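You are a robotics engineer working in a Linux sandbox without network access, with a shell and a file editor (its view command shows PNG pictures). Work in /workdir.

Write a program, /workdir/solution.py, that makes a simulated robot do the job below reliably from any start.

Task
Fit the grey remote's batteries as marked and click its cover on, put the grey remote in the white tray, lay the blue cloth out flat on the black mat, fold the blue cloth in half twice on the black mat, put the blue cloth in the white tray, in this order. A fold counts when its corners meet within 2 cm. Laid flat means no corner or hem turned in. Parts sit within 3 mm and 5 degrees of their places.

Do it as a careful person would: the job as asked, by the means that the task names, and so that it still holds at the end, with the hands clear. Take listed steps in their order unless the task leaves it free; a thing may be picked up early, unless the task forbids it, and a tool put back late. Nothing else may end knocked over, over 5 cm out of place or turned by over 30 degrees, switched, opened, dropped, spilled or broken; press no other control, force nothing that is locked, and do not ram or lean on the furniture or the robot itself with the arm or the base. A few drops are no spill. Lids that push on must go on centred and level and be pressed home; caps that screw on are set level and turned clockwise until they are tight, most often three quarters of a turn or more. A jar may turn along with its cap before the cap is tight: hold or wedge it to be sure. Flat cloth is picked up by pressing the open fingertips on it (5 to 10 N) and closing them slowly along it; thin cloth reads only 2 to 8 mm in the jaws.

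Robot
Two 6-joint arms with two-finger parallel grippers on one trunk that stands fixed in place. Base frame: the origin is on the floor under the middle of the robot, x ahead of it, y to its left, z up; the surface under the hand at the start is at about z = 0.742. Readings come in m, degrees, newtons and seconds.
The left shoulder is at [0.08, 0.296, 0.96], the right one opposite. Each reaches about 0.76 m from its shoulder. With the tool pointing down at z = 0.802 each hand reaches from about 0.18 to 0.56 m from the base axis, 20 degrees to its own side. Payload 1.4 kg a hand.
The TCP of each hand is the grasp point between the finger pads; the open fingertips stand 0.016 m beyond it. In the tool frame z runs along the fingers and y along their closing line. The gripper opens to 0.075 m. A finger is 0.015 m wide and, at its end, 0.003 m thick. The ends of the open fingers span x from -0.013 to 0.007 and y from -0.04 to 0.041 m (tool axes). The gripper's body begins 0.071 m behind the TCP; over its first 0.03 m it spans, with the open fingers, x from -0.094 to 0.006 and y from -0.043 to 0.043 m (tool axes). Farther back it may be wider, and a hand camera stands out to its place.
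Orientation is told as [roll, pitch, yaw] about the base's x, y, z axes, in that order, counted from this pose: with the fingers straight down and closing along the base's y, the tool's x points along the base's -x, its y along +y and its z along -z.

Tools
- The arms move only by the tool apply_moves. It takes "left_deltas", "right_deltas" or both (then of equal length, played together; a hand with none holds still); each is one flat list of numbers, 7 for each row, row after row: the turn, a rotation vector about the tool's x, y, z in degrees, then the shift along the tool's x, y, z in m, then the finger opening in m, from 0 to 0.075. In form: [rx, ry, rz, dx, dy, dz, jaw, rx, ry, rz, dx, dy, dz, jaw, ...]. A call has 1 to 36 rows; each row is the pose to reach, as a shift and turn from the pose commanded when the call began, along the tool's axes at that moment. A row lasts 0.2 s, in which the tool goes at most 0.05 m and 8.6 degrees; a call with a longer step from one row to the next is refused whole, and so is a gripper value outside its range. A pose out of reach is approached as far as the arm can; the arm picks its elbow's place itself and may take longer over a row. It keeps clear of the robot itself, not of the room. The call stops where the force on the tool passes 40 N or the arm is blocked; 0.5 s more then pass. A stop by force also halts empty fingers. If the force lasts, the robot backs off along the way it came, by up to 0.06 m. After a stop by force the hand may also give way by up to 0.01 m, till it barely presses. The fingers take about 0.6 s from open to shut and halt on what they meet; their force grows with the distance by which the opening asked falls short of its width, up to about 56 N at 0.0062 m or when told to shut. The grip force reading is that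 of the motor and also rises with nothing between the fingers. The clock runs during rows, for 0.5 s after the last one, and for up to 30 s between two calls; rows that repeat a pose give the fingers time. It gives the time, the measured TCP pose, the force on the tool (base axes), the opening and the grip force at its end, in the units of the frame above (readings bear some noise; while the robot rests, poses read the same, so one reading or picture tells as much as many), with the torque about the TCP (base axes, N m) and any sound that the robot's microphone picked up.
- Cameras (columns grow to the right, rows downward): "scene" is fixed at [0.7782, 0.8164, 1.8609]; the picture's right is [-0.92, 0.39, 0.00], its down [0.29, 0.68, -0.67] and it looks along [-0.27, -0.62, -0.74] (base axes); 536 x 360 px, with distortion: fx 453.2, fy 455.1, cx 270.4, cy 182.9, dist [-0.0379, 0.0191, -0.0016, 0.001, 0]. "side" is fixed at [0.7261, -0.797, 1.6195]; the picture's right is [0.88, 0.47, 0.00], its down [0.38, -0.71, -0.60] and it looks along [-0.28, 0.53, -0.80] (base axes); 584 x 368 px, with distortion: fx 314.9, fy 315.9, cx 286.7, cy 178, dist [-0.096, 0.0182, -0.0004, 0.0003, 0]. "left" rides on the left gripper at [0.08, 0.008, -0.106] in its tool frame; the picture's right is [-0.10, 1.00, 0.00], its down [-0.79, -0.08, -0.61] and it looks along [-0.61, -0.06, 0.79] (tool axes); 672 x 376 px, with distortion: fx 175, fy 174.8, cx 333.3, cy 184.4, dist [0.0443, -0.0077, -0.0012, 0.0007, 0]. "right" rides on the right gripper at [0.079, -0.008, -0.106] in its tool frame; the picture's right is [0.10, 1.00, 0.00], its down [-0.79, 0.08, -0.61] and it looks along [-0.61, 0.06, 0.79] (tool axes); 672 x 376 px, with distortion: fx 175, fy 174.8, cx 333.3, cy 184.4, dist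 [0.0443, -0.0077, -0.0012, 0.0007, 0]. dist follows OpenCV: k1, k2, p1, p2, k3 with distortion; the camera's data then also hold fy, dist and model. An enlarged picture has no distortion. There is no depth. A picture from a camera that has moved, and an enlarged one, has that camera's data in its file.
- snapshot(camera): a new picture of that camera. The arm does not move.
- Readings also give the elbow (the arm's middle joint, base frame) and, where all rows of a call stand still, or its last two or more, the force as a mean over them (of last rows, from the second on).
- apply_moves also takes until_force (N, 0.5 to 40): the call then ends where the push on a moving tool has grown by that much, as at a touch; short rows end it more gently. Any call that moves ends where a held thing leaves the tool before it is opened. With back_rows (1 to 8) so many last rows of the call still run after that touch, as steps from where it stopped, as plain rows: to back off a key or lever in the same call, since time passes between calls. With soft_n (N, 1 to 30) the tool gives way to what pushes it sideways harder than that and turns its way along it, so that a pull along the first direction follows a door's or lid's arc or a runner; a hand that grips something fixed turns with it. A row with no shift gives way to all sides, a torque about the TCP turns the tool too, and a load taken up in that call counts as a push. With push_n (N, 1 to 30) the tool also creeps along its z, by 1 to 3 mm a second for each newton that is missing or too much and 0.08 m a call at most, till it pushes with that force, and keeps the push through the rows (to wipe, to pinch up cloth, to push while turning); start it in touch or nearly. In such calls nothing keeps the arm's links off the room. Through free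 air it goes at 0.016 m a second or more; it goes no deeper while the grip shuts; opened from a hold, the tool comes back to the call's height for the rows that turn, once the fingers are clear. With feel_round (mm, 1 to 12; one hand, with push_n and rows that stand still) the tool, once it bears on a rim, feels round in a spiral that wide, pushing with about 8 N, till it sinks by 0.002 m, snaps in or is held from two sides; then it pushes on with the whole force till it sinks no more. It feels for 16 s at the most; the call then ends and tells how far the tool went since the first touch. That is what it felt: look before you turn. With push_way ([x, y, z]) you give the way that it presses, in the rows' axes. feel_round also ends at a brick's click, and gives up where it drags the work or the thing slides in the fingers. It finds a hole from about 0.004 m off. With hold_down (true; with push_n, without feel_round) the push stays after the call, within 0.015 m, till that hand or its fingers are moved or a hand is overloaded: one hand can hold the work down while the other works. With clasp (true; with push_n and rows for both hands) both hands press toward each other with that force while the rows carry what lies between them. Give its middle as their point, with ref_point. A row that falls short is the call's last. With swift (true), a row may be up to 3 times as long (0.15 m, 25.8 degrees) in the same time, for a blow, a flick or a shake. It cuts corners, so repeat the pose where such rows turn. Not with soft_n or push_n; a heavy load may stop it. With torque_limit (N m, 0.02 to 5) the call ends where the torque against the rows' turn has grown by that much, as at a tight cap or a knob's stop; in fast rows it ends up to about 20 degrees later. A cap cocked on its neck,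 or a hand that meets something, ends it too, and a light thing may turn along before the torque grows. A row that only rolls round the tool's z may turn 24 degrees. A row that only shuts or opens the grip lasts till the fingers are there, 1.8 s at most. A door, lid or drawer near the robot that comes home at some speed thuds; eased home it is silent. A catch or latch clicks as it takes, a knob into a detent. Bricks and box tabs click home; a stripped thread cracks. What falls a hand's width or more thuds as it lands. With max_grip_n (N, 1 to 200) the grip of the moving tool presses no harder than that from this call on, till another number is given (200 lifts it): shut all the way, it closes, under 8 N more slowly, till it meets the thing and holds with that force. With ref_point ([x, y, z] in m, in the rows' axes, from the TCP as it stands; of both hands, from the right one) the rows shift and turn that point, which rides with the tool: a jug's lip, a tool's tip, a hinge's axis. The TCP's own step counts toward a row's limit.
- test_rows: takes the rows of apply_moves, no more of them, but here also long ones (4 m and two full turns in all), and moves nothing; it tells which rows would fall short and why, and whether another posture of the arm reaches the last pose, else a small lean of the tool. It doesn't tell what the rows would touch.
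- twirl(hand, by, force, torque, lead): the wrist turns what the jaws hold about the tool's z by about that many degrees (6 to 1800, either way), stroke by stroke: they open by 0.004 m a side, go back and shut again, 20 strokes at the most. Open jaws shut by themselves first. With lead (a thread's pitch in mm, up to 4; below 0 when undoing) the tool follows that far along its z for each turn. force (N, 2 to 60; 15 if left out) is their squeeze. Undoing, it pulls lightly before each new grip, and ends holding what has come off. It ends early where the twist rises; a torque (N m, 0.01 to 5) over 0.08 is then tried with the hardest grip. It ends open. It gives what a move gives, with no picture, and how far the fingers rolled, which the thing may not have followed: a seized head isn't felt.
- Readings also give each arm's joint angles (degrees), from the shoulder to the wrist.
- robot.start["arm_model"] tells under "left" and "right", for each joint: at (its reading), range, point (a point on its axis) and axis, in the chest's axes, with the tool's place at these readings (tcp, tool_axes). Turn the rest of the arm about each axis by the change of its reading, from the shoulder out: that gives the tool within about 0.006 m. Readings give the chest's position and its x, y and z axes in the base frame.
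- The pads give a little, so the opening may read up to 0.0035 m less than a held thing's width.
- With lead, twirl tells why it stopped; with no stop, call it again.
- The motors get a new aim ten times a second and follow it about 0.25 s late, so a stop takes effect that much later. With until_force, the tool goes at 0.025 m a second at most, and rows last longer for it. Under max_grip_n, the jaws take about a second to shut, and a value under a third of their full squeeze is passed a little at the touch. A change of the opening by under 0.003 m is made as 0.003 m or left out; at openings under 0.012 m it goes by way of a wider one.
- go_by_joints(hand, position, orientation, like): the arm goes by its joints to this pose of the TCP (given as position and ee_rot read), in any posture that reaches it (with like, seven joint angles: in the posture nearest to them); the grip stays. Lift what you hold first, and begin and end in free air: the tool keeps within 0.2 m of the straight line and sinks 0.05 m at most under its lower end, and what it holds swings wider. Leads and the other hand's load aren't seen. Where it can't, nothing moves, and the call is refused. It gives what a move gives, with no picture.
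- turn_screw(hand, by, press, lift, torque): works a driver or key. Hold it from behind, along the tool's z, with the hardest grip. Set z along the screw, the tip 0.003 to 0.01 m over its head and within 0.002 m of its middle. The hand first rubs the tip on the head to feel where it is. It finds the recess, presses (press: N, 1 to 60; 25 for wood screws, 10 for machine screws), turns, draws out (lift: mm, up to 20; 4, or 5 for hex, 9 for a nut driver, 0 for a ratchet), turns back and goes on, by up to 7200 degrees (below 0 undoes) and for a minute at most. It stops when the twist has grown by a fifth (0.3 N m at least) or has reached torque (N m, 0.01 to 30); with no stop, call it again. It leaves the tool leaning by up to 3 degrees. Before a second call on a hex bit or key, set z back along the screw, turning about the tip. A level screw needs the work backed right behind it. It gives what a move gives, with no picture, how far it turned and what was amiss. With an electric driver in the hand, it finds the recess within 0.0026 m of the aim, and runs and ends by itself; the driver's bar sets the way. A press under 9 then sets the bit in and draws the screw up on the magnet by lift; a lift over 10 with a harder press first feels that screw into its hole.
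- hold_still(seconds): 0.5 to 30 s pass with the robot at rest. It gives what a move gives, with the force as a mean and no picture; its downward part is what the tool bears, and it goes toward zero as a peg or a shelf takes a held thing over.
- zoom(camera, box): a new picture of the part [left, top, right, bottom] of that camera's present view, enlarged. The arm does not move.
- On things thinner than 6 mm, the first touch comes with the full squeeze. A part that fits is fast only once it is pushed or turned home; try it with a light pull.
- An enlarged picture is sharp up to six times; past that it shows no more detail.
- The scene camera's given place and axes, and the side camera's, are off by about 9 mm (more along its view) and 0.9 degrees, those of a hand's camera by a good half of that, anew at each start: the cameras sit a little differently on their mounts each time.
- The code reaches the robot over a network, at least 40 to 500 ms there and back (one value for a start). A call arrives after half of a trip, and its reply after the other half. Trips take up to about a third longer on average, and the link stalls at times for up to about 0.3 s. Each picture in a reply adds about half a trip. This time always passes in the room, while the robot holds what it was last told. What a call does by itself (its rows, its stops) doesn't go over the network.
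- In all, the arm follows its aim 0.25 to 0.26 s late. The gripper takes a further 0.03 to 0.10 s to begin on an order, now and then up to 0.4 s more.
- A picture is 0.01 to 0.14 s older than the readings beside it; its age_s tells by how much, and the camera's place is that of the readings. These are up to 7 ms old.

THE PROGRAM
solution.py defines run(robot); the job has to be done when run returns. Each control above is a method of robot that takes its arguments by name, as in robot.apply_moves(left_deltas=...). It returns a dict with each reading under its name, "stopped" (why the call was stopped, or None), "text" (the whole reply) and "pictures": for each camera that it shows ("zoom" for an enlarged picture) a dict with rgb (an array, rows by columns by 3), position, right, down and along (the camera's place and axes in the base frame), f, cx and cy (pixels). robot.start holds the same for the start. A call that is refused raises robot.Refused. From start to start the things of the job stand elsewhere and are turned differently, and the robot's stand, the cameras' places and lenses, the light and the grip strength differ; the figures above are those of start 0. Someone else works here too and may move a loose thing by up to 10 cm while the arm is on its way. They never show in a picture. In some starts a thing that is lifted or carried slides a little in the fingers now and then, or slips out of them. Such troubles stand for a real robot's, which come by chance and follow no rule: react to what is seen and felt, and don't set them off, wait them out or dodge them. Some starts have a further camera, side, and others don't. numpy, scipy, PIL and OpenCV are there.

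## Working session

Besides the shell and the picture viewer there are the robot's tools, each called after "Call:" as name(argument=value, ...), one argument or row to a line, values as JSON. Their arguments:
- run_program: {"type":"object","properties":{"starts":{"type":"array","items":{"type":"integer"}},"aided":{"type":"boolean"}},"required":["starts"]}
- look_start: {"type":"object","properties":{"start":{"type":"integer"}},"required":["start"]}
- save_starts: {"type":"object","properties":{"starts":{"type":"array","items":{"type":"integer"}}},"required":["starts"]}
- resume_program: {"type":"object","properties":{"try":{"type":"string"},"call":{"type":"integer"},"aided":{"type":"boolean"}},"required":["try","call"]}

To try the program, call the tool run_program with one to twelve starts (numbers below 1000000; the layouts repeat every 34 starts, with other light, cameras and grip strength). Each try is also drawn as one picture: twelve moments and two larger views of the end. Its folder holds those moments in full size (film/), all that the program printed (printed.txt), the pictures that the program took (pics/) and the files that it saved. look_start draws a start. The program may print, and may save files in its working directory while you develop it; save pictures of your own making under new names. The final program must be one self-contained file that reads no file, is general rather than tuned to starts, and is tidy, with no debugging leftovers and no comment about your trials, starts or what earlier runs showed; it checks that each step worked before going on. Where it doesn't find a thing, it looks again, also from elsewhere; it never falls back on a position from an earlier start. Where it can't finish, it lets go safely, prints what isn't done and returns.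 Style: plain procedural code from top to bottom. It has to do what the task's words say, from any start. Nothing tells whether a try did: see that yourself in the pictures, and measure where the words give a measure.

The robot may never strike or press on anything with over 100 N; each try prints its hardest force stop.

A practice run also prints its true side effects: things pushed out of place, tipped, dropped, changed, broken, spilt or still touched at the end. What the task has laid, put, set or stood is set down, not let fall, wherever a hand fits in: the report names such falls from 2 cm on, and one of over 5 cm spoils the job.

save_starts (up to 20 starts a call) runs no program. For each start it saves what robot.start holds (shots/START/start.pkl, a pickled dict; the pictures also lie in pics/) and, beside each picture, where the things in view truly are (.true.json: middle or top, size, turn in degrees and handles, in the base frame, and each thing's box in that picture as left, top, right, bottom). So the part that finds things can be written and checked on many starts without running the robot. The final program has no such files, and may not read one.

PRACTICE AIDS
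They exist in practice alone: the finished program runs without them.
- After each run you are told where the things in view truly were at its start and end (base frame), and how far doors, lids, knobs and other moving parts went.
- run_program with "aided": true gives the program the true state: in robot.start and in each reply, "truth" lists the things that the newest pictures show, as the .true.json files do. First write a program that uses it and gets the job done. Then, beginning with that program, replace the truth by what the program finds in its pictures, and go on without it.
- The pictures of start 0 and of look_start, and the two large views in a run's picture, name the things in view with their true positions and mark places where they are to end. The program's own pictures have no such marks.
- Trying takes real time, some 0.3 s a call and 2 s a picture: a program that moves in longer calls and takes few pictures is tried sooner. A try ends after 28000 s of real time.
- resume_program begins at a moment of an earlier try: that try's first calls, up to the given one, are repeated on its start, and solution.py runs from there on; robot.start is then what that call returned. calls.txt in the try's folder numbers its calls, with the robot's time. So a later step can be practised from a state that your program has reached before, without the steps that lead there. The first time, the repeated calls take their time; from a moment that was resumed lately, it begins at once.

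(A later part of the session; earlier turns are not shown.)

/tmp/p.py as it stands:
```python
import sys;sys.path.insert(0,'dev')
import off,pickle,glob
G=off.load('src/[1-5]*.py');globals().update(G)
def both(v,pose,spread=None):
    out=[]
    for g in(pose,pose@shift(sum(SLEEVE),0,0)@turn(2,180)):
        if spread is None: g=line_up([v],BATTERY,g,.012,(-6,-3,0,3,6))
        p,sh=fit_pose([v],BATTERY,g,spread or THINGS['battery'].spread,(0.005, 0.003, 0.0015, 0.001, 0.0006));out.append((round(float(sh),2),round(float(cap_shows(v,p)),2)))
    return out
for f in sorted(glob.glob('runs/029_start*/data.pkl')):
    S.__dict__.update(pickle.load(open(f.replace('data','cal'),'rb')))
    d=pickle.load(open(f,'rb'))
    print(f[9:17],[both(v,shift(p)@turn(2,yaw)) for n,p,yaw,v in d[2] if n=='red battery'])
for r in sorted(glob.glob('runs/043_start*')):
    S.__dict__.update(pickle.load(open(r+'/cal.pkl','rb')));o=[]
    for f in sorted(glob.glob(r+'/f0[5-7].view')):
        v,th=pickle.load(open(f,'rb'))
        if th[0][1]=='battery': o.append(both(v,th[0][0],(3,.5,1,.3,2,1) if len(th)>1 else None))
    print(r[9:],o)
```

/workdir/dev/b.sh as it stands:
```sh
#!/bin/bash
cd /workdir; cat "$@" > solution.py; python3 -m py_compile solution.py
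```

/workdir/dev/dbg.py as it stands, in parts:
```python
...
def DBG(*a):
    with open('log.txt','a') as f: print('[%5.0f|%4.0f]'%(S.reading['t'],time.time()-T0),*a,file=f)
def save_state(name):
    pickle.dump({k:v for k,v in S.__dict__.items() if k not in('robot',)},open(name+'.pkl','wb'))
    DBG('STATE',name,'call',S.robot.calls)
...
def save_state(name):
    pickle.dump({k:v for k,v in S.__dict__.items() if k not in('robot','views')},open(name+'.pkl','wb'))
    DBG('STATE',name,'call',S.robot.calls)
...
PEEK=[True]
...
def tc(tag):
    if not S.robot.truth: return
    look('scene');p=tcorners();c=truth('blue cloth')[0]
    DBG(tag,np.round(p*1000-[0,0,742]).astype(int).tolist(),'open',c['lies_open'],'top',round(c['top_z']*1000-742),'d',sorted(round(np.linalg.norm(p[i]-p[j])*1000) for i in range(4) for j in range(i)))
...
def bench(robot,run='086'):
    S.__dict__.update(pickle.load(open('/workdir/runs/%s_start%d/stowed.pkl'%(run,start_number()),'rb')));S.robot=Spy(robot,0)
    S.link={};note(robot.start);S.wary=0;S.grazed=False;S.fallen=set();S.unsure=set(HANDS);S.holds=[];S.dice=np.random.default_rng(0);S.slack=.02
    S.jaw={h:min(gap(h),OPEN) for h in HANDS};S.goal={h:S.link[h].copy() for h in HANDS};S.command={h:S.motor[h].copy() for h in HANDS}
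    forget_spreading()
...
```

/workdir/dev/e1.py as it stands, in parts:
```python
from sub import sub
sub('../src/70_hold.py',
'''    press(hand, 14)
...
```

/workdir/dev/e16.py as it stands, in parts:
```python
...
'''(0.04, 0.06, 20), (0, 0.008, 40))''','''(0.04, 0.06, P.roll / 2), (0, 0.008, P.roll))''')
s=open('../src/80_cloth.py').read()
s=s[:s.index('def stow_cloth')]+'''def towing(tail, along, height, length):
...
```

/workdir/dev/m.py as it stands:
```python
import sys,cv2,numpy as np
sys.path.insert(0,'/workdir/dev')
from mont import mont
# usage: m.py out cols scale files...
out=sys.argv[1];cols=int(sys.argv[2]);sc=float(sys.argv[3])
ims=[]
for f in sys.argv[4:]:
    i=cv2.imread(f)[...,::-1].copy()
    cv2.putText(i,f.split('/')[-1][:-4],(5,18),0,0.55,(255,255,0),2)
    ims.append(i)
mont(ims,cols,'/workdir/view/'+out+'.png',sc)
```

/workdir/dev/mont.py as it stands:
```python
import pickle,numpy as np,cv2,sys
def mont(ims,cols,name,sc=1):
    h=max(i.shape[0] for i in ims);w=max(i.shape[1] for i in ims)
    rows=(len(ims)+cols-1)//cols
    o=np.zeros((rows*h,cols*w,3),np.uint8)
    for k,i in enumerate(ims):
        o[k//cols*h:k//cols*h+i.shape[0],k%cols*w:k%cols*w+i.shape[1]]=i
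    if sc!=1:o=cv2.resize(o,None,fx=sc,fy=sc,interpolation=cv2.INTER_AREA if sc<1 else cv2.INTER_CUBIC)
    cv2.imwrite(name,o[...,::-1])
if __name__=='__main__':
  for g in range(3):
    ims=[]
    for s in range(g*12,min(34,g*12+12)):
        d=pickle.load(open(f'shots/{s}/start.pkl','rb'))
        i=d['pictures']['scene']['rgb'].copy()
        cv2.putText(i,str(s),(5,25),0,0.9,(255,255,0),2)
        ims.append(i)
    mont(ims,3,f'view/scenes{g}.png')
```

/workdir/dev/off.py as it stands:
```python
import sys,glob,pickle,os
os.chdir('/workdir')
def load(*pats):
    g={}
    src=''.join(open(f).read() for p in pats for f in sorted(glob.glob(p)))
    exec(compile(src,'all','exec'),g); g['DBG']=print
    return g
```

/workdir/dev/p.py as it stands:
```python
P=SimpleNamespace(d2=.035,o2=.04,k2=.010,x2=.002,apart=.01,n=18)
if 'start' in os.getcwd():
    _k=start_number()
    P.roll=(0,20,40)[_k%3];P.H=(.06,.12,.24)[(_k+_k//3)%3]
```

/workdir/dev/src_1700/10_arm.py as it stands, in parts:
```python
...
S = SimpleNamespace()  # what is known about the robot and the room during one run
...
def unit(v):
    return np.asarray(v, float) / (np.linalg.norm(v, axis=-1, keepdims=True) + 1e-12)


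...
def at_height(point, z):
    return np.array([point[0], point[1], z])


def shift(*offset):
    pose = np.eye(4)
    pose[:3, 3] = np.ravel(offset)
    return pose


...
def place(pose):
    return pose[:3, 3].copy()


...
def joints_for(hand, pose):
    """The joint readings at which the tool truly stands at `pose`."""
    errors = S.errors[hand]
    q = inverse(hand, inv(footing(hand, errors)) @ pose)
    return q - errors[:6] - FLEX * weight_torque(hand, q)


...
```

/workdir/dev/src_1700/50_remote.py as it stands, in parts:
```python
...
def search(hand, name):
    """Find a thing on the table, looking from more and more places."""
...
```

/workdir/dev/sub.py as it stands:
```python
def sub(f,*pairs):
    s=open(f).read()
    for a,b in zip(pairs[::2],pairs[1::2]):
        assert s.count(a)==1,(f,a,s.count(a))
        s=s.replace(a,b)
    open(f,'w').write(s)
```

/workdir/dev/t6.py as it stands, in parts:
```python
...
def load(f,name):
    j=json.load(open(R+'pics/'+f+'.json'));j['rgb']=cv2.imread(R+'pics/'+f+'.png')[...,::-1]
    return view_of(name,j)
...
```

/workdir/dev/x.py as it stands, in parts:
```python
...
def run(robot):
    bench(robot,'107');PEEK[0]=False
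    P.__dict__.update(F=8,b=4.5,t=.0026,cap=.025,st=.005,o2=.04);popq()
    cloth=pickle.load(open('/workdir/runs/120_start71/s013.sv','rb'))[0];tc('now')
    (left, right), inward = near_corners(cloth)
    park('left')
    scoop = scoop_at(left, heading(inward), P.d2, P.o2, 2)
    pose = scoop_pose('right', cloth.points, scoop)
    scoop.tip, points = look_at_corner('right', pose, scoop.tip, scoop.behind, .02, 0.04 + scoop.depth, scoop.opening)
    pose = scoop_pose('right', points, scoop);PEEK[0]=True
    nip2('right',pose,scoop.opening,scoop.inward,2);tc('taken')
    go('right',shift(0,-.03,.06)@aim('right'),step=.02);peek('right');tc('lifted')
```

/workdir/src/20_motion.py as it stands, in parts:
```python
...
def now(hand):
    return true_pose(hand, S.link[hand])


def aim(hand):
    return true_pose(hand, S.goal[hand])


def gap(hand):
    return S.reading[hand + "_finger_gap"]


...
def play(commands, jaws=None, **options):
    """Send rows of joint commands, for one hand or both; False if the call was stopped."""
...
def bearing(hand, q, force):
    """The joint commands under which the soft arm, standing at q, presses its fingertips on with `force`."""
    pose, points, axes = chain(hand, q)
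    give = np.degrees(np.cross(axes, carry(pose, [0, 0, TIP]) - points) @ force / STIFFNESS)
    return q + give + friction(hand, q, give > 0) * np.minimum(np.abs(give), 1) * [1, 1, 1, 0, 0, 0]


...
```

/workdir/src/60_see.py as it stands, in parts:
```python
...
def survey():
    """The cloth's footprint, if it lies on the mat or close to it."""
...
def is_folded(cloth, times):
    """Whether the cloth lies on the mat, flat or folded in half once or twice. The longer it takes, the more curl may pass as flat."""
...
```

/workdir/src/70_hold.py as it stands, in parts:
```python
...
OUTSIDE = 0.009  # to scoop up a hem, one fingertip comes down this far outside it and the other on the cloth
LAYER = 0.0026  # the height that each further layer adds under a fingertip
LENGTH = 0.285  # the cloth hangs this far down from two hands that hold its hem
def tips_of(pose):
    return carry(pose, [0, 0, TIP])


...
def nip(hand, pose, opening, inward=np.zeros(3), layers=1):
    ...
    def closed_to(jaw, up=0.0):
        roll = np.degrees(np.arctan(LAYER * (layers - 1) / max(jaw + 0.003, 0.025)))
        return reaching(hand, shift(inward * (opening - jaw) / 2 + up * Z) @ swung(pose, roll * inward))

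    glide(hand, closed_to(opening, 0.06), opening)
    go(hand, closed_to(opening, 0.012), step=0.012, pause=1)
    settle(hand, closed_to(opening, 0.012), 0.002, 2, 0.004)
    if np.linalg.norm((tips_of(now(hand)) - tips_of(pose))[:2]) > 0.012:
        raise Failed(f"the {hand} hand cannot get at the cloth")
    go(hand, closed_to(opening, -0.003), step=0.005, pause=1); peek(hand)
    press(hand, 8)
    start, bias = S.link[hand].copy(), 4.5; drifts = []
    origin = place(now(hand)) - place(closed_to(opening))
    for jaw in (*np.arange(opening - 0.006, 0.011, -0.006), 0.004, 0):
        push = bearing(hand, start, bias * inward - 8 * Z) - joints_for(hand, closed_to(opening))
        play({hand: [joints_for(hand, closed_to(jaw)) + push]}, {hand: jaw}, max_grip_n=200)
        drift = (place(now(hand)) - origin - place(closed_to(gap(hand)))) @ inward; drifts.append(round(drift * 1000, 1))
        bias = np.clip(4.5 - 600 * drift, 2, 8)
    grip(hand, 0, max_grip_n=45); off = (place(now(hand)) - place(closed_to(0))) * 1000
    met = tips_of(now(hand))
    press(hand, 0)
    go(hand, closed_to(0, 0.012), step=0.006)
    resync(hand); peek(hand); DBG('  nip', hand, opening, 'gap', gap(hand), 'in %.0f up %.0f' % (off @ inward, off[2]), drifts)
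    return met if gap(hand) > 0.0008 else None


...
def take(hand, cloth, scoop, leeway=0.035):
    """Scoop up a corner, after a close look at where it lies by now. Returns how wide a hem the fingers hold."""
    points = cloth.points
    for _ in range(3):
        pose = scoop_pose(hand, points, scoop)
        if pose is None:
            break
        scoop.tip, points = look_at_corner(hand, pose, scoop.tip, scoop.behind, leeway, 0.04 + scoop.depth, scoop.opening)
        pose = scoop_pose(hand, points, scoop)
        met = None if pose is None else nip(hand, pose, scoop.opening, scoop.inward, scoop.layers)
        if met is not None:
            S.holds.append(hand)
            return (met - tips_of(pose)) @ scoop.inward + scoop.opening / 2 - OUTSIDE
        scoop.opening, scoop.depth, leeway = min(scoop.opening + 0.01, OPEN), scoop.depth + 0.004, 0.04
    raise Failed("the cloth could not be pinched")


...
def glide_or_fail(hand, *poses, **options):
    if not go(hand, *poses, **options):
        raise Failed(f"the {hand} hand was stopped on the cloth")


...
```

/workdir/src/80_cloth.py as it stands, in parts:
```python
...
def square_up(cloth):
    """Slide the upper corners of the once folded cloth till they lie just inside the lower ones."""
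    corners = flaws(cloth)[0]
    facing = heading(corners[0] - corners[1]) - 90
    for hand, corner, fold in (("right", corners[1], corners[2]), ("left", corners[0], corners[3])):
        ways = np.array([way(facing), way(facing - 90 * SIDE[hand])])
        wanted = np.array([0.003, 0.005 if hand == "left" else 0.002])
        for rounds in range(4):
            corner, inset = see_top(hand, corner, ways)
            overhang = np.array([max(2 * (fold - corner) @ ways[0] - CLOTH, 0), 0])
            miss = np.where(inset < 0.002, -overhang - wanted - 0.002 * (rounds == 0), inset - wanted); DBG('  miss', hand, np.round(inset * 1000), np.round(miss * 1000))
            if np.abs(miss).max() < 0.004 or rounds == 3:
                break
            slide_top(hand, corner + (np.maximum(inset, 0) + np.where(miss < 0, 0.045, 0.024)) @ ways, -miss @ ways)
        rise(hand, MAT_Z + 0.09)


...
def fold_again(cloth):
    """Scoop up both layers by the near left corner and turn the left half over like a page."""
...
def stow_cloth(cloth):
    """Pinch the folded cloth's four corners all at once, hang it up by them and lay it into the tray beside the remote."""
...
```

Call:
resume_program(
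  try="120_start71",
  call=319,
  aided=true,
)

```text
start 71: the program ran to its end; ended at 500 s after 35 calls; force stops 0; side effects: hb cloth is still touched; picture: runs/122_start71/film.png
truly, at the start (base frame, m): grey remote middle [0.436, 0.326, 0.751], turned -77.0 degrees; red battery middle [0.387, 0.179, 0.747], turned -101.0 degrees; red battery middle [0.33, 0.211, 0.747], turned 83.0 degrees; battery cover middle [0.448, 0.161, 0.747], turned 85.0 degrees; white tray top [0.464, -0.469, 0.744], turned -98.0 degrees; blue cloth middle [0.659, 0.265, 0.759], its own corners [[0.579, 0.303, 0.741], [0.588, 0.209, 0.741], [0.729, 0.256, 0.741], [0.651, 0.355, 0.741]], 25% lying open; black mat top [0.486, -0.08, 0.742], turned -90.0 degrees; battery rest middle [0.319, 0.3, 0.745], turned -90.0 degrees
truly, at the end (base frame, m): grey remote middle [0.436, 0.326, 0.751], turned -77.0 degrees; red battery middle [0.387, 0.179, 0.747], turned -101.0 degrees; red battery middle [0.33, 0.211, 0.747], turned 83.0 degrees; battery cover middle [0.448, 0.161, 0.747], turned 85.0 degrees; white tray top [0.464, -0.469, 0.744], turned -98.0 degrees; blue cloth middle [0.39, -0.059, 0.753], its own corners [[0.33, 0.099, 0.744], [0.333, 0.042, 0.816], [0.301, -0.19, 0.755], [0.33, -0.216, 0.743]], 49% lying open; black mat top [0.486, -0.08, 0.742], turned -90.0 degrees; battery rest middle [0.319, 0.3, 0.745], turned -90.0 degrees
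```

```bash
cd /workdir; for r in 121 122; do cut -c13-400 runs/${r}_start71/log.txt | grep -v ">>"; done; python3 dev/m.py a 5 0.55 runs/121_start71/m*.png runs/122_start71/m*.png
```

```text
 SETTING F=8
 now [[330, 101, 1], [324, 93, 1], [327, -220, 12], [332, -213, 1]] open 0.5 top 16 d [10, 14, 306, 313, 314, 321]
 pitch 0.6
   nip gap 0.0019 40:0.2/z0.0/r4.1/f0 35:-0.7/z-0.1/r4.4/f2 30:-2.5/z-0.5/r4.6/f2 24:-3.0/z-0.7/r5.1/f0 19:-2.4/z-0.7/r6.0/f4 16:-3.8/z-0.7/r5.8/f10 6:-7.7/z-0.1/r5.2/f2 1:-4.2/z-0.0/r5.8/f53
 taken [[329, 99, 1], [332, 84, 16], [309, -193, 13], [332, -213, 1]] open 0.49 top 32 d [21, 33, 278, 293, 297, 312]
 lifted [[329, 99, 2], [333, 52, 75], [309, -193, 13], [332, -213, 1]] open 0.48 top 91 d [33, 87, 254, 275, 293, 312]
 SETTING F=16
 now [[330, 101, 1], [324, 93, 1], [327, -220, 12], [332, -213, 1]] open 0.5 top 16 d [10, 14, 306, 313, 314, 321]
 pitch 0.9
   nip gap 0.0019 40:0.1/z0.0/r3.7/f0 35:-0.7/z-0.4/r3.9/f6 30:-1.2/z-1.8/r4.3/f2 25:-2.2/z-0.2/r4.7/f1 20:-1.2/z-0.8/r5.7/f7 15:-8.5/z3.9/r4.2/f4 4:-16.0/z5.4/r3.4/f1 1:-11.2/z-0.4/r4.3/f58
 taken [[331, 102, 2], [335, 78, 14], [303, -187, 13], [332, -213, 1]] open 0.5 top 33 d [27, 41, 267, 291, 291, 315]
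 lifted [[331, 102, 2], [334, 46, 74], [303, -187, 13], [332, -213, 1]] open 0.49 top 93 d [41, 91, 243, 269, 291, 315]
```

View /workdir/view/a.png

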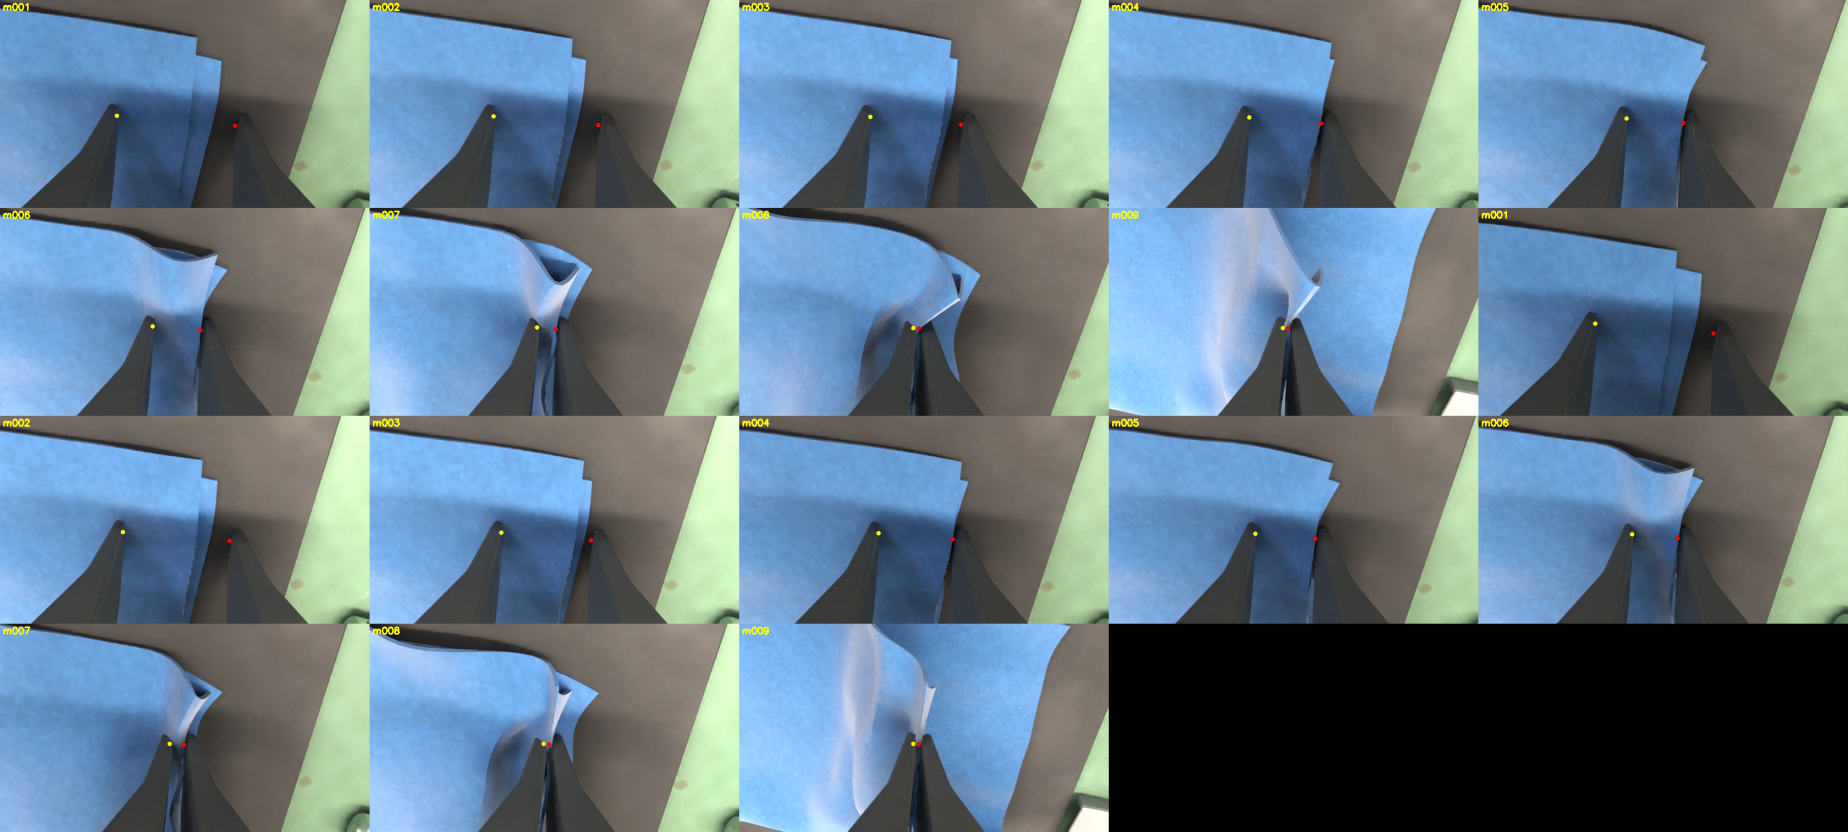

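```bash
cd /workdir
sed -i 's/scoop = scoop_at(left, heading(inward), P.d2, P.o2, 2)/scoop = scoop_at(left, heading(inward)-P.phi, P.d2, P.o2, 2)/; s/st=.005,o2=.04)/st=.006,o2=.04,phi=0)/' dev/x.py
printf "t=.001\no2=.054,t=.0013\nphi=22,d2=.028,o2=.046,t=.0012\nd2=.021,t=.0013\n" > dev/queue.txt; dev/b.sh src/[1-9]*.py dev/dbg.py dev/p.py dev/x.py
```

```text
(no output)
```

Call:
resume_program(
  try="120_start71",
  call=319,
  aided=true,
)

```text
start 71: the program ran to its end; ended at 495 s after 30 calls; force stops 0; side effects: hb cloth is still touched; picture: runs/123_start71/film.png
truly, at the start (base frame, m): grey remote middle [0.436, 0.326, 0.751], turned -77.0 degrees; red battery middle [0.387, 0.179, 0.747], turned -101.0 degrees; red battery middle [0.33, 0.211, 0.747], turned 83.0 degrees; battery cover middle [0.448, 0.161, 0.747], turned 85.0 degrees; white tray top [0.464, -0.469, 0.744], turned -98.0 degrees; blue cloth middle [0.659, 0.265, 0.759], its own corners [[0.579, 0.303, 0.741], [0.588, 0.209, 0.741], [0.729, 0.256, 0.741], [0.651, 0.355, 0.741]], 25% lying open; black mat top [0.486, -0.08, 0.742], turned -90.0 degrees; battery rest middle [0.319, 0.3, 0.745], turned -90.0 degrees
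truly, at the end (base frame, m): grey remote middle [0.436, 0.326, 0.751], turned -77.0 degrees; red battery middle [0.387, 0.179, 0.747], turned -101.0 degrees; red battery middle [0.33, 0.211, 0.747], turned 83.0 degrees; battery cover middle [0.448, 0.161, 0.747], turned 85.0 degrees; white tray top [0.464, -0.469, 0.744], turned -98.0 degrees; blue cloth middle [0.392, -0.067, 0.758], its own corners [[0.337, 0.041, 0.817], [0.328, 0.042, 0.818], [0.321, -0.214, 0.755], [0.33, -0.216, 0.743]], 43% lying open; black mat top [0.486, -0.08, 0.742], turned -90.0 degrees; battery rest middle [0.319, 0.3, 0.745], turned -90.0 degrees
```

Call:
resume_program(
  try="120_start71",
  call=319,
  aided=true,
)

```text
start 71: the program ran to its end; ended at 498 s after 37 calls; force stops 0; side effects: hb cloth is still touched; picture: runs/124_start71/film.png
truly, at the start (base frame, m): grey remote middle [0.436, 0.326, 0.751], turned -77.0 degrees; red battery middle [0.387, 0.179, 0.747], turned -101.0 degrees; red battery middle [0.33, 0.211, 0.747], turned 83.0 degrees; battery cover middle [0.448, 0.161, 0.747], turned 85.0 degrees; white tray top [0.464, -0.469, 0.744], turned -98.0 degrees; blue cloth middle [0.659, 0.265, 0.759], its own corners [[0.579, 0.303, 0.741], [0.588, 0.209, 0.741], [0.729, 0.256, 0.741], [0.651, 0.355, 0.741]], 25% lying open; black mat top [0.486, -0.08, 0.742], turned -90.0 degrees; battery rest middle [0.319, 0.3, 0.745], turned -90.0 degrees
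truly, at the end (base frame, m): grey remote middle [0.436, 0.326, 0.751], turned -77.0 degrees; red battery middle [0.387, 0.179, 0.747], turned -101.0 degrees; red battery middle [0.33, 0.211, 0.747], turned 83.0 degrees; battery cover middle [0.448, 0.161, 0.747], turned 85.0 degrees; white tray top [0.464, -0.469, 0.744], turned -98.0 degrees; blue cloth middle [0.393, -0.071, 0.762], its own corners [[0.329, 0.029, 0.82], [0.332, 0.025, 0.856], [0.324, -0.221, 0.754], [0.33, -0.216, 0.743]], 42% lying open; black mat top [0.486, -0.08, 0.742], turned -90.0 degrees; battery rest middle [0.319, 0.3, 0.745], turned -90.0 degrees
```

Call:
resume_program(
  try="120_start71",
  call=319,
  aided=true,
)

```text
start 71: the program ran to its end; ended at 497 s after 32 calls; force stops 0; side effects: hb cloth is still touched; picture: runs/125_start71/film.png
truly, at the start (base frame, m): grey remote middle [0.436, 0.326, 0.751], turned -77.0 degrees; red battery middle [0.387, 0.179, 0.747], turned -101.0 degrees; red battery middle [0.33, 0.211, 0.747], turned 83.0 degrees; battery cover middle [0.448, 0.161, 0.747], turned 85.0 degrees; white tray top [0.464, -0.469, 0.744], turned -98.0 degrees; blue cloth middle [0.659, 0.265, 0.759], its own corners [[0.579, 0.303, 0.741], [0.588, 0.209, 0.741], [0.729, 0.256, 0.741], [0.651, 0.355, 0.741]], 25% lying open; black mat top [0.486, -0.08, 0.742], turned -90.0 degrees; battery rest middle [0.319, 0.3, 0.745], turned -90.0 degrees
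truly, at the end (base frame, m): grey remote middle [0.436, 0.326, 0.751], turned -77.0 degrees; red battery middle [0.387, 0.179, 0.747], turned -101.0 degrees; red battery middle [0.33, 0.211, 0.747], turned 83.0 degrees; battery cover middle [0.448, 0.161, 0.747], turned 85.0 degrees; white tray top [0.464, -0.469, 0.744], turned -98.0 degrees; blue cloth middle [0.391, -0.069, 0.759], its own corners [[0.329, 0.056, 0.83], [0.321, 0.047, 0.833], [0.322, -0.218, 0.754], [0.33, -0.216, 0.743]], 42% lying open; black mat top [0.486, -0.08, 0.742], turned -90.0 degrees; battery rest middle [0.319, 0.3, 0.745], turned -90.0 degrees
```

Call:
resume_program(
  try="120_start71",
  call=319,
  aided=true,
)

```text
start 71: the program ran to its end; ended at 495 s after 30 calls; force stops 0; side effects: hb cloth is still touched; picture: runs/126_start71/film.png
truly, at the start (base frame, m): grey remote middle [0.436, 0.326, 0.751], turned -77.0 degrees; red battery middle [0.387, 0.179, 0.747], turned -101.0 degrees; red battery middle [0.33, 0.211, 0.747], turned 83.0 degrees; battery cover middle [0.448, 0.161, 0.747], turned 85.0 degrees; white tray top [0.464, -0.469, 0.744], turned -98.0 degrees; blue cloth middle [0.659, 0.265, 0.759], its own corners [[0.579, 0.303, 0.741], [0.588, 0.209, 0.741], [0.729, 0.256, 0.741], [0.651, 0.355, 0.741]], 25% lying open; black mat top [0.486, -0.08, 0.742], turned -90.0 degrees; battery rest middle [0.319, 0.3, 0.745], turned -90.0 degrees
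truly, at the end (base frame, m): grey remote middle [0.436, 0.326, 0.751], turned -77.0 degrees; red battery middle [0.387, 0.179, 0.747], turned -101.0 degrees; red battery middle [0.33, 0.211, 0.747], turned 83.0 degrees; battery cover middle [0.448, 0.161, 0.747], turned 85.0 degrees; white tray top [0.464, -0.469, 0.744], turned -98.0 degrees; blue cloth middle [0.392, -0.068, 0.759], its own corners [[0.335, 0.043, 0.816], [0.326, 0.04, 0.817], [0.324, -0.221, 0.755], [0.33, -0.216, 0.743]], 44% lying open; black mat top [0.486, -0.08, 0.742], turned -90.0 degrees; battery rest middle [0.319, 0.3, 0.745], turned -90.0 degrees
```

```bash
cd /workdir; F=""; for r in 123 124 125 126; do cut -c13-400 runs/${r}_start71/log.txt | grep -v -E ">>|now|pitch"; F="$F $(ls runs/${r}_start71/m*.png | head -1) $(ls runs/${r}_start71/m*.png | tail -6 | sed 4d)"; done; python3 dev/m.py a 6 0.46 $F
```

```text
 SETTING t=.001
   nip gap 0.0026 40:0.1/z0.0/r1.6/f0 33:2.9/z-0.4/r2.7/f0 26:3.4/z-0.6/r3.2/f1 21:2.5/z-0.7/r3.4/f2 14:2.5/z-0.6/r3.6/f0 7:2.4/z-0.4/r3.4/f13 7:2.6/z-0.3/r3.0/f13
 taken [[335, 71, 15], [326, 73, 16], [322, -211, 12], [332, -213, 1]] open 0.47 top 31 d [9, 15, 282, 284, 284, 286]
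 lifted [[339, 44, 76], [329, 46, 77], [323, -211, 13], [332, -213, 1]] open 0.43 top 92 d [10, 15, 263, 265, 268, 270]
 SETTING o2=.054,t=.0013
   nip gap 0.003 54:0.1/z0.0/r1.5/f0 47:1.8/z-0.0/r2.5/f0 42:3.2/z-0.2/r2.8/f0 35:3.5/z-0.2/r3.1/f0 28:3.0/z-0.2/r3.6/f0 23:2.9/z-0.2/r3.8/f0 15:4.7/z0.2/r4.6/f0 12:3.5/z0.2/r4.3/f9 6:-3.8/z2.8/r2.9/f4 3:-3.6/z0.6/r2.6/f58
 taken [[334, 70, 14], [333, 62, 51], [326, -218, 12], [332, -213, 1]] open 0.46 top 51 d [13, 38, 280, 283, 283, 288]
 lifted [[330, 32, 78], [333, 29, 114], [326, -218, 12], [332, -213, 1]] open 0.42 top 114 d [13, 36, 257, 259, 267, 267]
 SETTING phi=22,d2=.028,o2=.046,t=.0012
   nip gap 0.003 45:-0.0/z0.0/r1.6/f0 39:2.3/z-0.3/r2.4/f0 34:4.8/z-0.6/r3.1/f0 26:5.0/z-0.5/r3.8/f0 20:5.3/z-0.6/r4.2/f0 15:5.2/z-0.4/r4.5/f6 7:-0.1/z-0.1/r3.2/f13 7:-0.0/z-0.1/r2.6/f13
 taken [[329, 87, 28], [324, 82, 31], [324, -215, 12], [332, -213, 1]] open 0.47 top 32 d [8, 14, 297, 298, 301, 302]
 lifted [[330, 59, 88], [322, 50, 91], [324, -215, 12], [332, -213, 1]] open 0.42 top 92 d [12, 14, 277, 278, 284, 286]
 SETTING d2=.021,t=.0013
   nip gap 0.0022 40:0.0/z0.0/r1.9/f0 33:2.7/z-0.5/r3.0/f0 27:3.1/z-0.5/r3.5/f1 21:2.4/z-0.6/r3.8/f1 15:2.3/z-0.4/r4.1/f0 5:0.4/z-0.2/r3.9/f8 5:0.9/z-0.2/r3.5/f7
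 taken [[335, 74, 13], [326, 72, 14], [326, -217, 13], [332, -213, 1]] open 0.48 top 29 d [9, 14, 285, 287, 289, 291]
 lifted [[336, 46, 74], [327, 43, 75], [326, -218, 13], [332, -213, 1]] open 0.44 top 90 d [10, 14, 267, 268, 269, 271]
```

View /workdir/view/a.png

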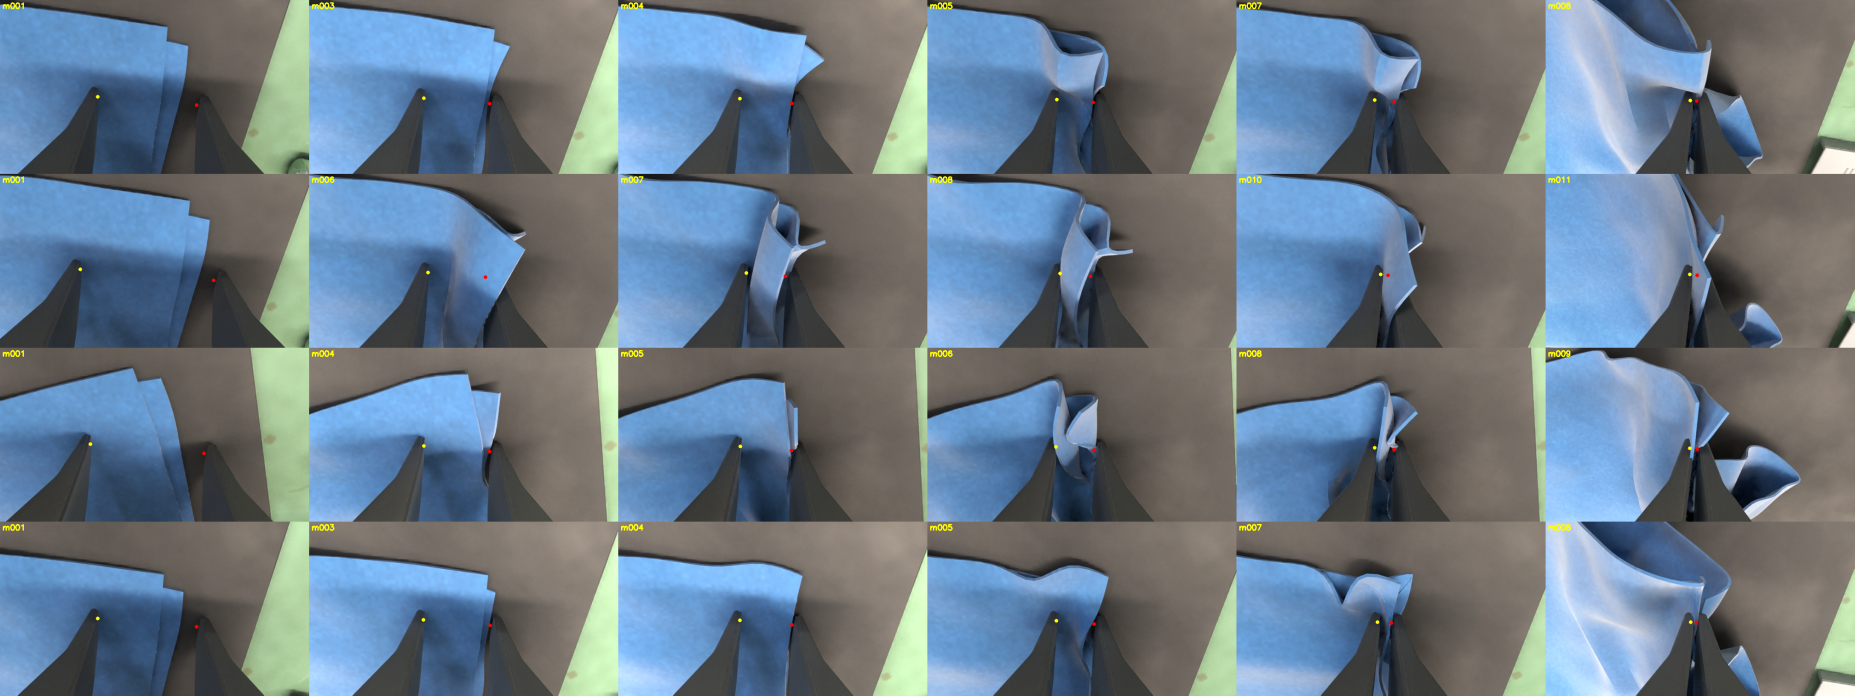

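```bash
cd /workdir
python3 - <<'E'
import sys; sys.path.insert(0,'dev')
from sub import sub
sub('src/70_hold.py','LAYER = 0.0026','LAYER = 0.001')
sub('src/70_hold.py','''    start, bias = S.link[hand].copy(), 4.5; drifts = []
    origin = place(now(hand)) - place(closed_to(opening))
    for jaw in (*np.arange(opening - 0.006, 0.011, -0.006), 0.004, 0):
        push = bearing(hand, start, bias * inward - 8 * Z) - joints_for(hand, closed_to(opening))
        play({hand: [joints_for(hand, closed_to(jaw)) + push]}, {hand: jaw}, max_grip_n=200)
        drift = (place(now(hand)) - origin - place(closed_to(gap(hand)))) @ inward; drifts.append(round(drift * 1000, 1))
        bias = np.clip(4.5 - 600 * drift, 2, 8)
''','''    push = bearing(hand, S.link[hand], 4.5 * inward - 8 * Z) - joints_for(hand, closed_to(opening)); drifts = []; origin = place(now(hand)) - place(closed_to(opening))
    for jaw in (*np.arange(opening - 0.006, 0.011, -0.006), 0.006, 0):
        play({hand: [joints_for(hand, closed_to(jaw)) + push]}, {hand: jaw}, max_grip_n=200); drifts.append(round((place(now(hand)) - origin - place(closed_to(gap(hand)))) @ inward * 1000))
''')
sub('src/70_hold.py','''    for _ in range(3):
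        rest_of_way = at_height(goal - tips_of(now(hand)), 0)
        if np.linalg.norm(rest_of_way) < 0.0015:
            break
        glide_or_fail(hand, shift(rest_of_way) @ aim(hand), step=0.003, pause=1)
''','''    for _ in range(5):
        rest_of_way = at_height(goal - tips_of(now(hand)), 0)
        if rest_of_way @ unit(by) < 0.0015:
            break
        glide_or_fail(hand, shift(rest_of_way + 0.003 * unit(by)) @ aim(hand), step=0.003, pause=1)
''')
sub('src/80_cloth.py','wanted = np.array([0.003, 0.005 if hand == "left" else 0.002])','wanted = np.array([0.002, 0.008 if hand == "left" else 0.002])')
E
cat > dev/x.py <<'E'
def popq():
    L=open('/workdir/dev/queue.txt').read().split('\n');open('/workdir/dev/queue.txt','w').write('\n'.join(L[1:]));DBG('SETTING',L[0]);P.__dict__.update(eval('dict(%s)'%L[0]))
@guard
def run(robot):
    bench(robot,'107');PEEK[0]=True;popq()
    cloth=pickle.load(open('/workdir/runs/120_start71/s013.sv','rb'))[0];tc('now')
    fold_again(cloth)
    cloth=survey();tc('now');save_state('f2')
    if is_folded(cloth,2): stow_cloth(cloth)
E
printf "d2=.035\nd2=.024\n" > dev/queue.txt; dev/b.sh src/[1-9]*.py dev/dbg.py dev/p.py dev/x.py
```

```text
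(no output)
```

Call:
resume_program(
  try="120_start71",
  call=319,
  aided=true,
)

```text
start 71: the program ran to its end; ended at 663 s after 153 calls; force stops 0; side effects: none; picture: runs/127_start71/film.png
truly, at the start (base frame, m): grey remote middle [0.436, 0.326, 0.751], turned -77.0 degrees; red battery middle [0.387, 0.179, 0.747], turned -101.0 degrees; red battery middle [0.33, 0.211, 0.747], turned 83.0 degrees; battery cover middle [0.448, 0.161, 0.747], turned 85.0 degrees; white tray top [0.464, -0.469, 0.744], turned -98.0 degrees; blue cloth middle [0.659, 0.265, 0.759], its own corners [[0.579, 0.303, 0.741], [0.588, 0.209, 0.741], [0.729, 0.256, 0.741], [0.651, 0.355, 0.741]], 25% lying open; black mat top [0.486, -0.08, 0.742], turned -90.0 degrees; battery rest middle [0.319, 0.3, 0.745], turned -90.0 degrees
truly, at the end (base frame, m): grey remote middle [0.436, 0.326, 0.751], turned -77.0 degrees; red battery middle [0.387, 0.179, 0.747], turned -101.0 degrees; red battery middle [0.33, 0.211, 0.747], turned 83.0 degrees; battery cover middle [0.448, 0.161, 0.747], turned 85.0 degrees; white tray top [0.464, -0.469, 0.744], turned -98.0 degrees; blue cloth middle [0.476, -0.457, 0.75], its own corners [[0.4, -0.526, 0.749], [0.399, -0.529, 0.747], [0.408, -0.531, 0.75], [0.416, -0.516, 0.745]], 25% lying open; black mat top [0.486, -0.08, 0.742], turned -90.0 degrees; white tray middle [0.464, -0.469, 0.752], turned -98.0 degrees; battery rest middle [0.319, 0.3, 0.745], turned -90.0 degrees; round lens middle [0.386, -0.755, 0.758], turned -90.0 degrees; round lens middle [0.336, -0.755, 0.758], turned -90.0 degrees; round lens middle [0.386, -0.795, 0.758], turned -90.0 degrees; round lens middle [0.336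, -0.795, 0.758], turned -90.0 degrees; round lens middle [0.386, -0.835, 0.758], turned -90.0 degrees; round lens middle [0.336, -0.835, 0.758], turned -90.0 degrees
```

```bash
cd /workdir; r=127; cut -c1-260 runs/${r}_start71/log.txt | grep -v -E ">>"; python3 dev/m.py a 7 0.4 runs/${r}_start71/m*.png
```

```text
[  466|   1] SETTING d2=.035
[  466|   1] now [[330, 101, 1], [324, 93, 1], [327, -220, 12], [332, -213, 1]] open 0.5 top 16 d [10, 14, 306, 313, 314, 321]
[  495|  48]   nip right 0.04 gap 0.0026 in 3 up -2 [3, 4, 4, 4, 1, 2]
[  495|  49] taken [[343, 76, 33], [334, 66, 25], [327, -219, 13], [332, -213, 1]] open 0.48 top 39 d [14, 16, 280, 285, 291, 296]
[  495|  49]   hem 0.034 left [330.  98. 744.] right [ 331. -217.  744.] end [ 358. -174.  744.]
[  498|  60]   behind [0.  0.  0.1] [0. 1. 1.]
[  498|  61] lifted [[340, -8, 111], [331, -9, 100], [327, -219, 13], [332, -213, 1]] open 0.39 top 111 d [14, 14, 227, 227, 233, 233]
[  504|  73] placed [[343, -175, 31], [336, -181, 22], [328, -219, 15], [332, -213, 1]] open 0.26 top 37 d [13, 16, 38, 39, 49, 50]
[  504|  74]   apart [113, 87, 40, 27, 16, 9, 3, -10, -15, -9, -16] [69, 65, 71, 66, 60, 54, 47, 40, 31, 21, 6]
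[  512|  92] swept [[343, -175, 31], [336, -181, 22], [328, -219, 15], [332, -213, 1]] open 0.26 top 37 d [13, 16, 38, 39, 49, 50]
[  519| 108] pinned [[343, -175, 31], [336, -180, 22], [328, -219, 15], [332, -213, 1]] open 0.26 top 38 d [12, 16, 39, 40, 49, 50]
[  522| 116] off [[331, -201, 19], [332, -193, 16], [327, -219, 13], [332, -213, 1]] open 0.26 top 40 d [9, 14, 19, 22, 25, 27]
[  532| 139] stroked [[323, -210, 10], [326, -218, 16], [326, -221, 7], [332, -214, 1]] open 0.26 top 23 d [9, 10, 11, 12, 13, 17]
[  543| 163] stroked [[330, -211, 12], [328, -217, 18], [326, -221, 7], [332, -214, 1]] open 0.27 top 18 d [9, 11, 12, 12, 12, 18]
[  553| 186] stroked [[324, -216, 9], [325, -220, 9], [326, -222, 7], [332, -214, 1]] open 0.27 top 17 d [3, 4, 7, 11, 12, 12]
[  563| 197]    top [4. 6.] true [[1, 7, 10], [2, 3, 10], [3, 1, 7], [9, 9, 1]]
[  563| 197]   miss [4. 6.] [-8. -3.]
[  579| 220]   slid right [8. 3.] rest [-0.  2.]
[  582| 228] slid [[329, -217, 11], [331, -221, 12], [330, -222, 8], [332, -214, 1]] open 0.26 top 16 d [4, 5, 6, 11, 11, 13]
[  589| 232]    top [4. 6.] true [[1, 6, 11], [3, 2, 12], [2, 1, 8], [4, 9, 1]]
[  589| 232]   miss [4. 6.] [-3. -3.]
[  593| 237] SURVEY 14 area 0.26 [(0, 86, 2), (1, 99, 3), (2, 95, 4), (3, 98, 1)]
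[  593| 237] now [[329, -217, 11], [331, -221, 12], [330, -222, 8], [332, -214, 1]] open 0.26 top 16 d [4, 5, 6, 11, 11, 13]
[  593| 237] STATE f2 call 96
[  593| 237]   rect [149. 146. 152. 151.] fill 1.12 box [ 8.  9.  3. 16.]
[  628| 298]   nip right 0.075 gap 0.0044 in 0 up -4 [0, 0, 0, 0, 0, 0, 0, 0, 0, 0, 0, 0]
[  628| 300] taken [[335, -219, 49], [333, -217, 39], [348, -208, 38], [338, -218, 16]] open 0.2 top 56 d [10, 18, 20, 24, 26, 33]
[  628| 300]   depth 20
[  630| 308]   behind [0. 1. 0.] [1. 1. 1.]
[  630| 310] lifted [[362, -186, 125], [360, -184, 114], [375, -175, 114], [366, -186, 92]] open 0.15 top 130 d [11, 17, 20, 23, 26, 33]
[  636| 328] tray [ 0.4668 -0.4656  0.7404] 171.78187724697167 0.7183908045977011
[  644| 346] placed [[413, -529, 48], [412, -527, 37], [429, -521, 37], [419, -516, 3]] open 0.2 top 54 d [11, 18, 21, 36, 36, 47]
[  647| 354] off [[417, -539, 27], [420, -542, 25], [429, -533, 25], [433, -530, 3]] open 0.23 top 42 d [5, 13, 14, 23, 28, 30]
[  659| 382] splayed [[403, -523, 7], [402, -526, 5], [411, -528, 8], [419, -513, 3]] open 0.25 top 23 d [4, 9, 10, 18, 19, 21]
[  662| 386]   in tray [91. 79.] 0.22
```

View /workdir/view/a.png

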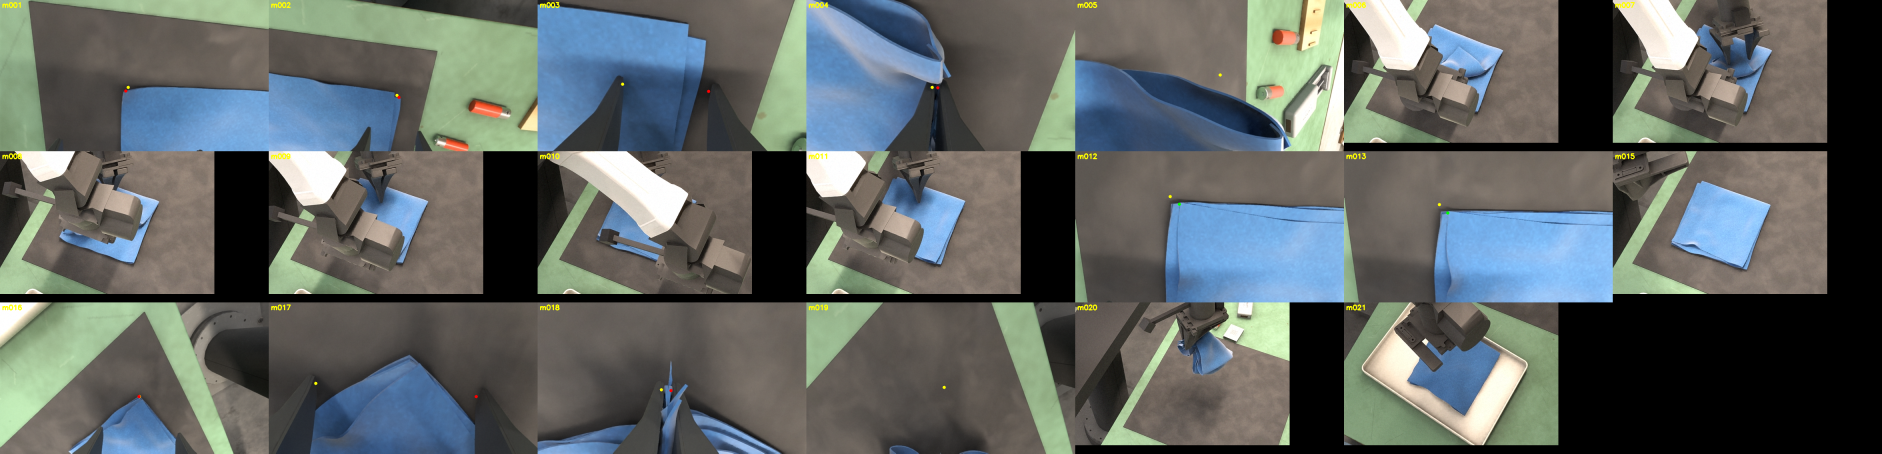

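```bash
cd /workdir; cat > dev/t19.py <<'E'
import re,glob,numpy as np,sys
for f in sorted(glob.glob('runs/1[0-9][0-9]_*/log.txt')):
    if len(sys.argv)>1 and not re.search(sys.argv[1],f): continue
    L=open(f).read().split('\n');last=None;st={}
    for l in L:
        m=re.search(r'\] +(\w+) (\[\[.*?\]\]) open',l)
        if not m: continue
        k,p=m.group(1),np.array(eval(m.group(2)),float)
        if k in('now','slid','stroked'): last=p if 'splayed' not in st else last
        if k=='taken': st={'before':last}
        st[k]=p
        if k=='splayed' and st.get('before') is not None:
            b=st['before'];o=np.argsort(b[:,2]);R=np.array([[1,1],[-1,1]])/2**.5
            print(f[5:16],end=' ')
            for n in('before','off','splayed'):
                q=st[n][o];print(n[:3],' '.join('%3d,%3d,%2d|'%(*(R@(v-q[0])[:2]),v[2]) for v in q[1:]),'z0 %d'%q[0,2],'D%d'%max(np.linalg.norm(u-v) for u in q for v in q),end='   ')
            print();st={}
E
python3 dev/t19.py
```

```text
101_start37 bef  12, -7, 8|  25,-15,14|  -2,  4,18| z0 1 D34   off  12,-10,22|  19,-14,22|   0,  4,24| z0 3 D30   spl  15,-11,12|  25,-16,14|   2,  9,14| z0 3 D35   
101_start38 bef   0,-24, 5|  20,-21, 9|  14,-26, 9| z0 1 D31   off   0,-17, 9|  19, -9,16|  11,-11,14| z0 3 D24   spl   2,-19, 7|  19,-16,10|  10,-17,10| z0 6 D25   
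101_start40 bef   7, -3, 2|   9,  6, 3|  16,  6, 9| z0 1 D19   off   2, -9, 7|  11, -5,13|  14,-12,14| z0 8 D19   spl   0, -7, 4|   7,-12,12|  12,-16,12| z0 4 D22   
101_start41 bef -21, 13, 3|  17,  7, 7|   0,  6,18| z0 1 D40   off -16, 18,12|  14,  5,16|  -4,  3,19| z0 3 D33   spl -21, 19, 6|   5,  1, 8| -10, -4,12| z0 3 D32   
105_start22 bef   5, -8, 7|   2, -1, 7|   6,-13, 8| z0 1 D16   off   0,-13,12|   0, -6,13|  -3,-17,18| z0 3 D23   spl   2,-12, 7|  -5, -5, 3|   0,-17, 8| z0 3 D18   
106_start45 bef   9,  9, 7|  -5,  5, 8|  -3,  2, 9| z0 4 D16   off   7, -1,38|  -2, 11,18|   0, -7,24| z0 7 D31   spl   7,  0,24|  -2, 12,15|  -3,  4,17| z0 5 D20   
106_start50 bef  -3,  0, 9|  -3,  6,12|   2,  1,15| z0 1 D14   off  12,-10,20|   3,  0,16|   3,  3,32| z0 3 D29   spl  17,-17,15|   4,  0,16|   7,  1,25| z0 3 D27   
106_start54 bef   0,-13, 2|  -7, -9, 6|   0,-19, 7| z0 1 D20   off  13, -6,16|  -2, -5,15|   1, -5,21| z0 13 D16   spl  24,-12,11|   0,-14, 8|   4,-14,11| z0 3 D28   
106_start56 bef  -2,  4, 5|   2,  1, 8|  -2, -6,10| z0 1 D12   off  21,  7,25|  11, -5,40|  10, -2,23| z0 3 D39   spl  27,  9,19|  13, -2,26|   9, -4,16| z0 3 D33   
106_start57 bef  -1, -1, 7|   8, -4,14|   4, -7,17| z0 4 D15   off  -7,  6,15|  -2,  2,23|   0,  6,20| z0 12 D11   spl  -9,  7, 8|  -5,  9,15|  -6, 10,13| z0 11 D12   
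107_start63 bef  12,-16, 3|  -4,  3, 6|   2, -7,18| z0 1 D27   off  -8, -4,15| -24, -9,20| -44,-21,18| z0 13 D49   spl  -9, -4,15| -25, -8,21| -44,-19,18| z0 13 D48   
107_start66 bef -12, 33,12|  -9, -2,14|  -7,  7,15| z0 3 D37   off -11,  1,23|  53,-52, 3| -36, -4, 3| z0 16 D102   spl  -9,  2,25|  49,-57, 3| -35, -1, 3| z0 15 D101   
127_start71 bef  -7, -4, 8|  -4,  0,11|  -5, -4,12| z0 1 D13   off  -4,  0,25| -17,  4,27| -17,  0,25| z0 3 D30   spl -16, -4, 8| -18,  4, 7| -21,  2, 5| z0 3 D21   
```

```bash
cd /workdir; python3 dev/m.py a 3 0.9 runs/127_start71/m015.png runs/127_start71/m017.png runs/127_start71/m018.png runs/127_start71/m020.png runs/127_start71/m021.png
```

```text
(no output)
```

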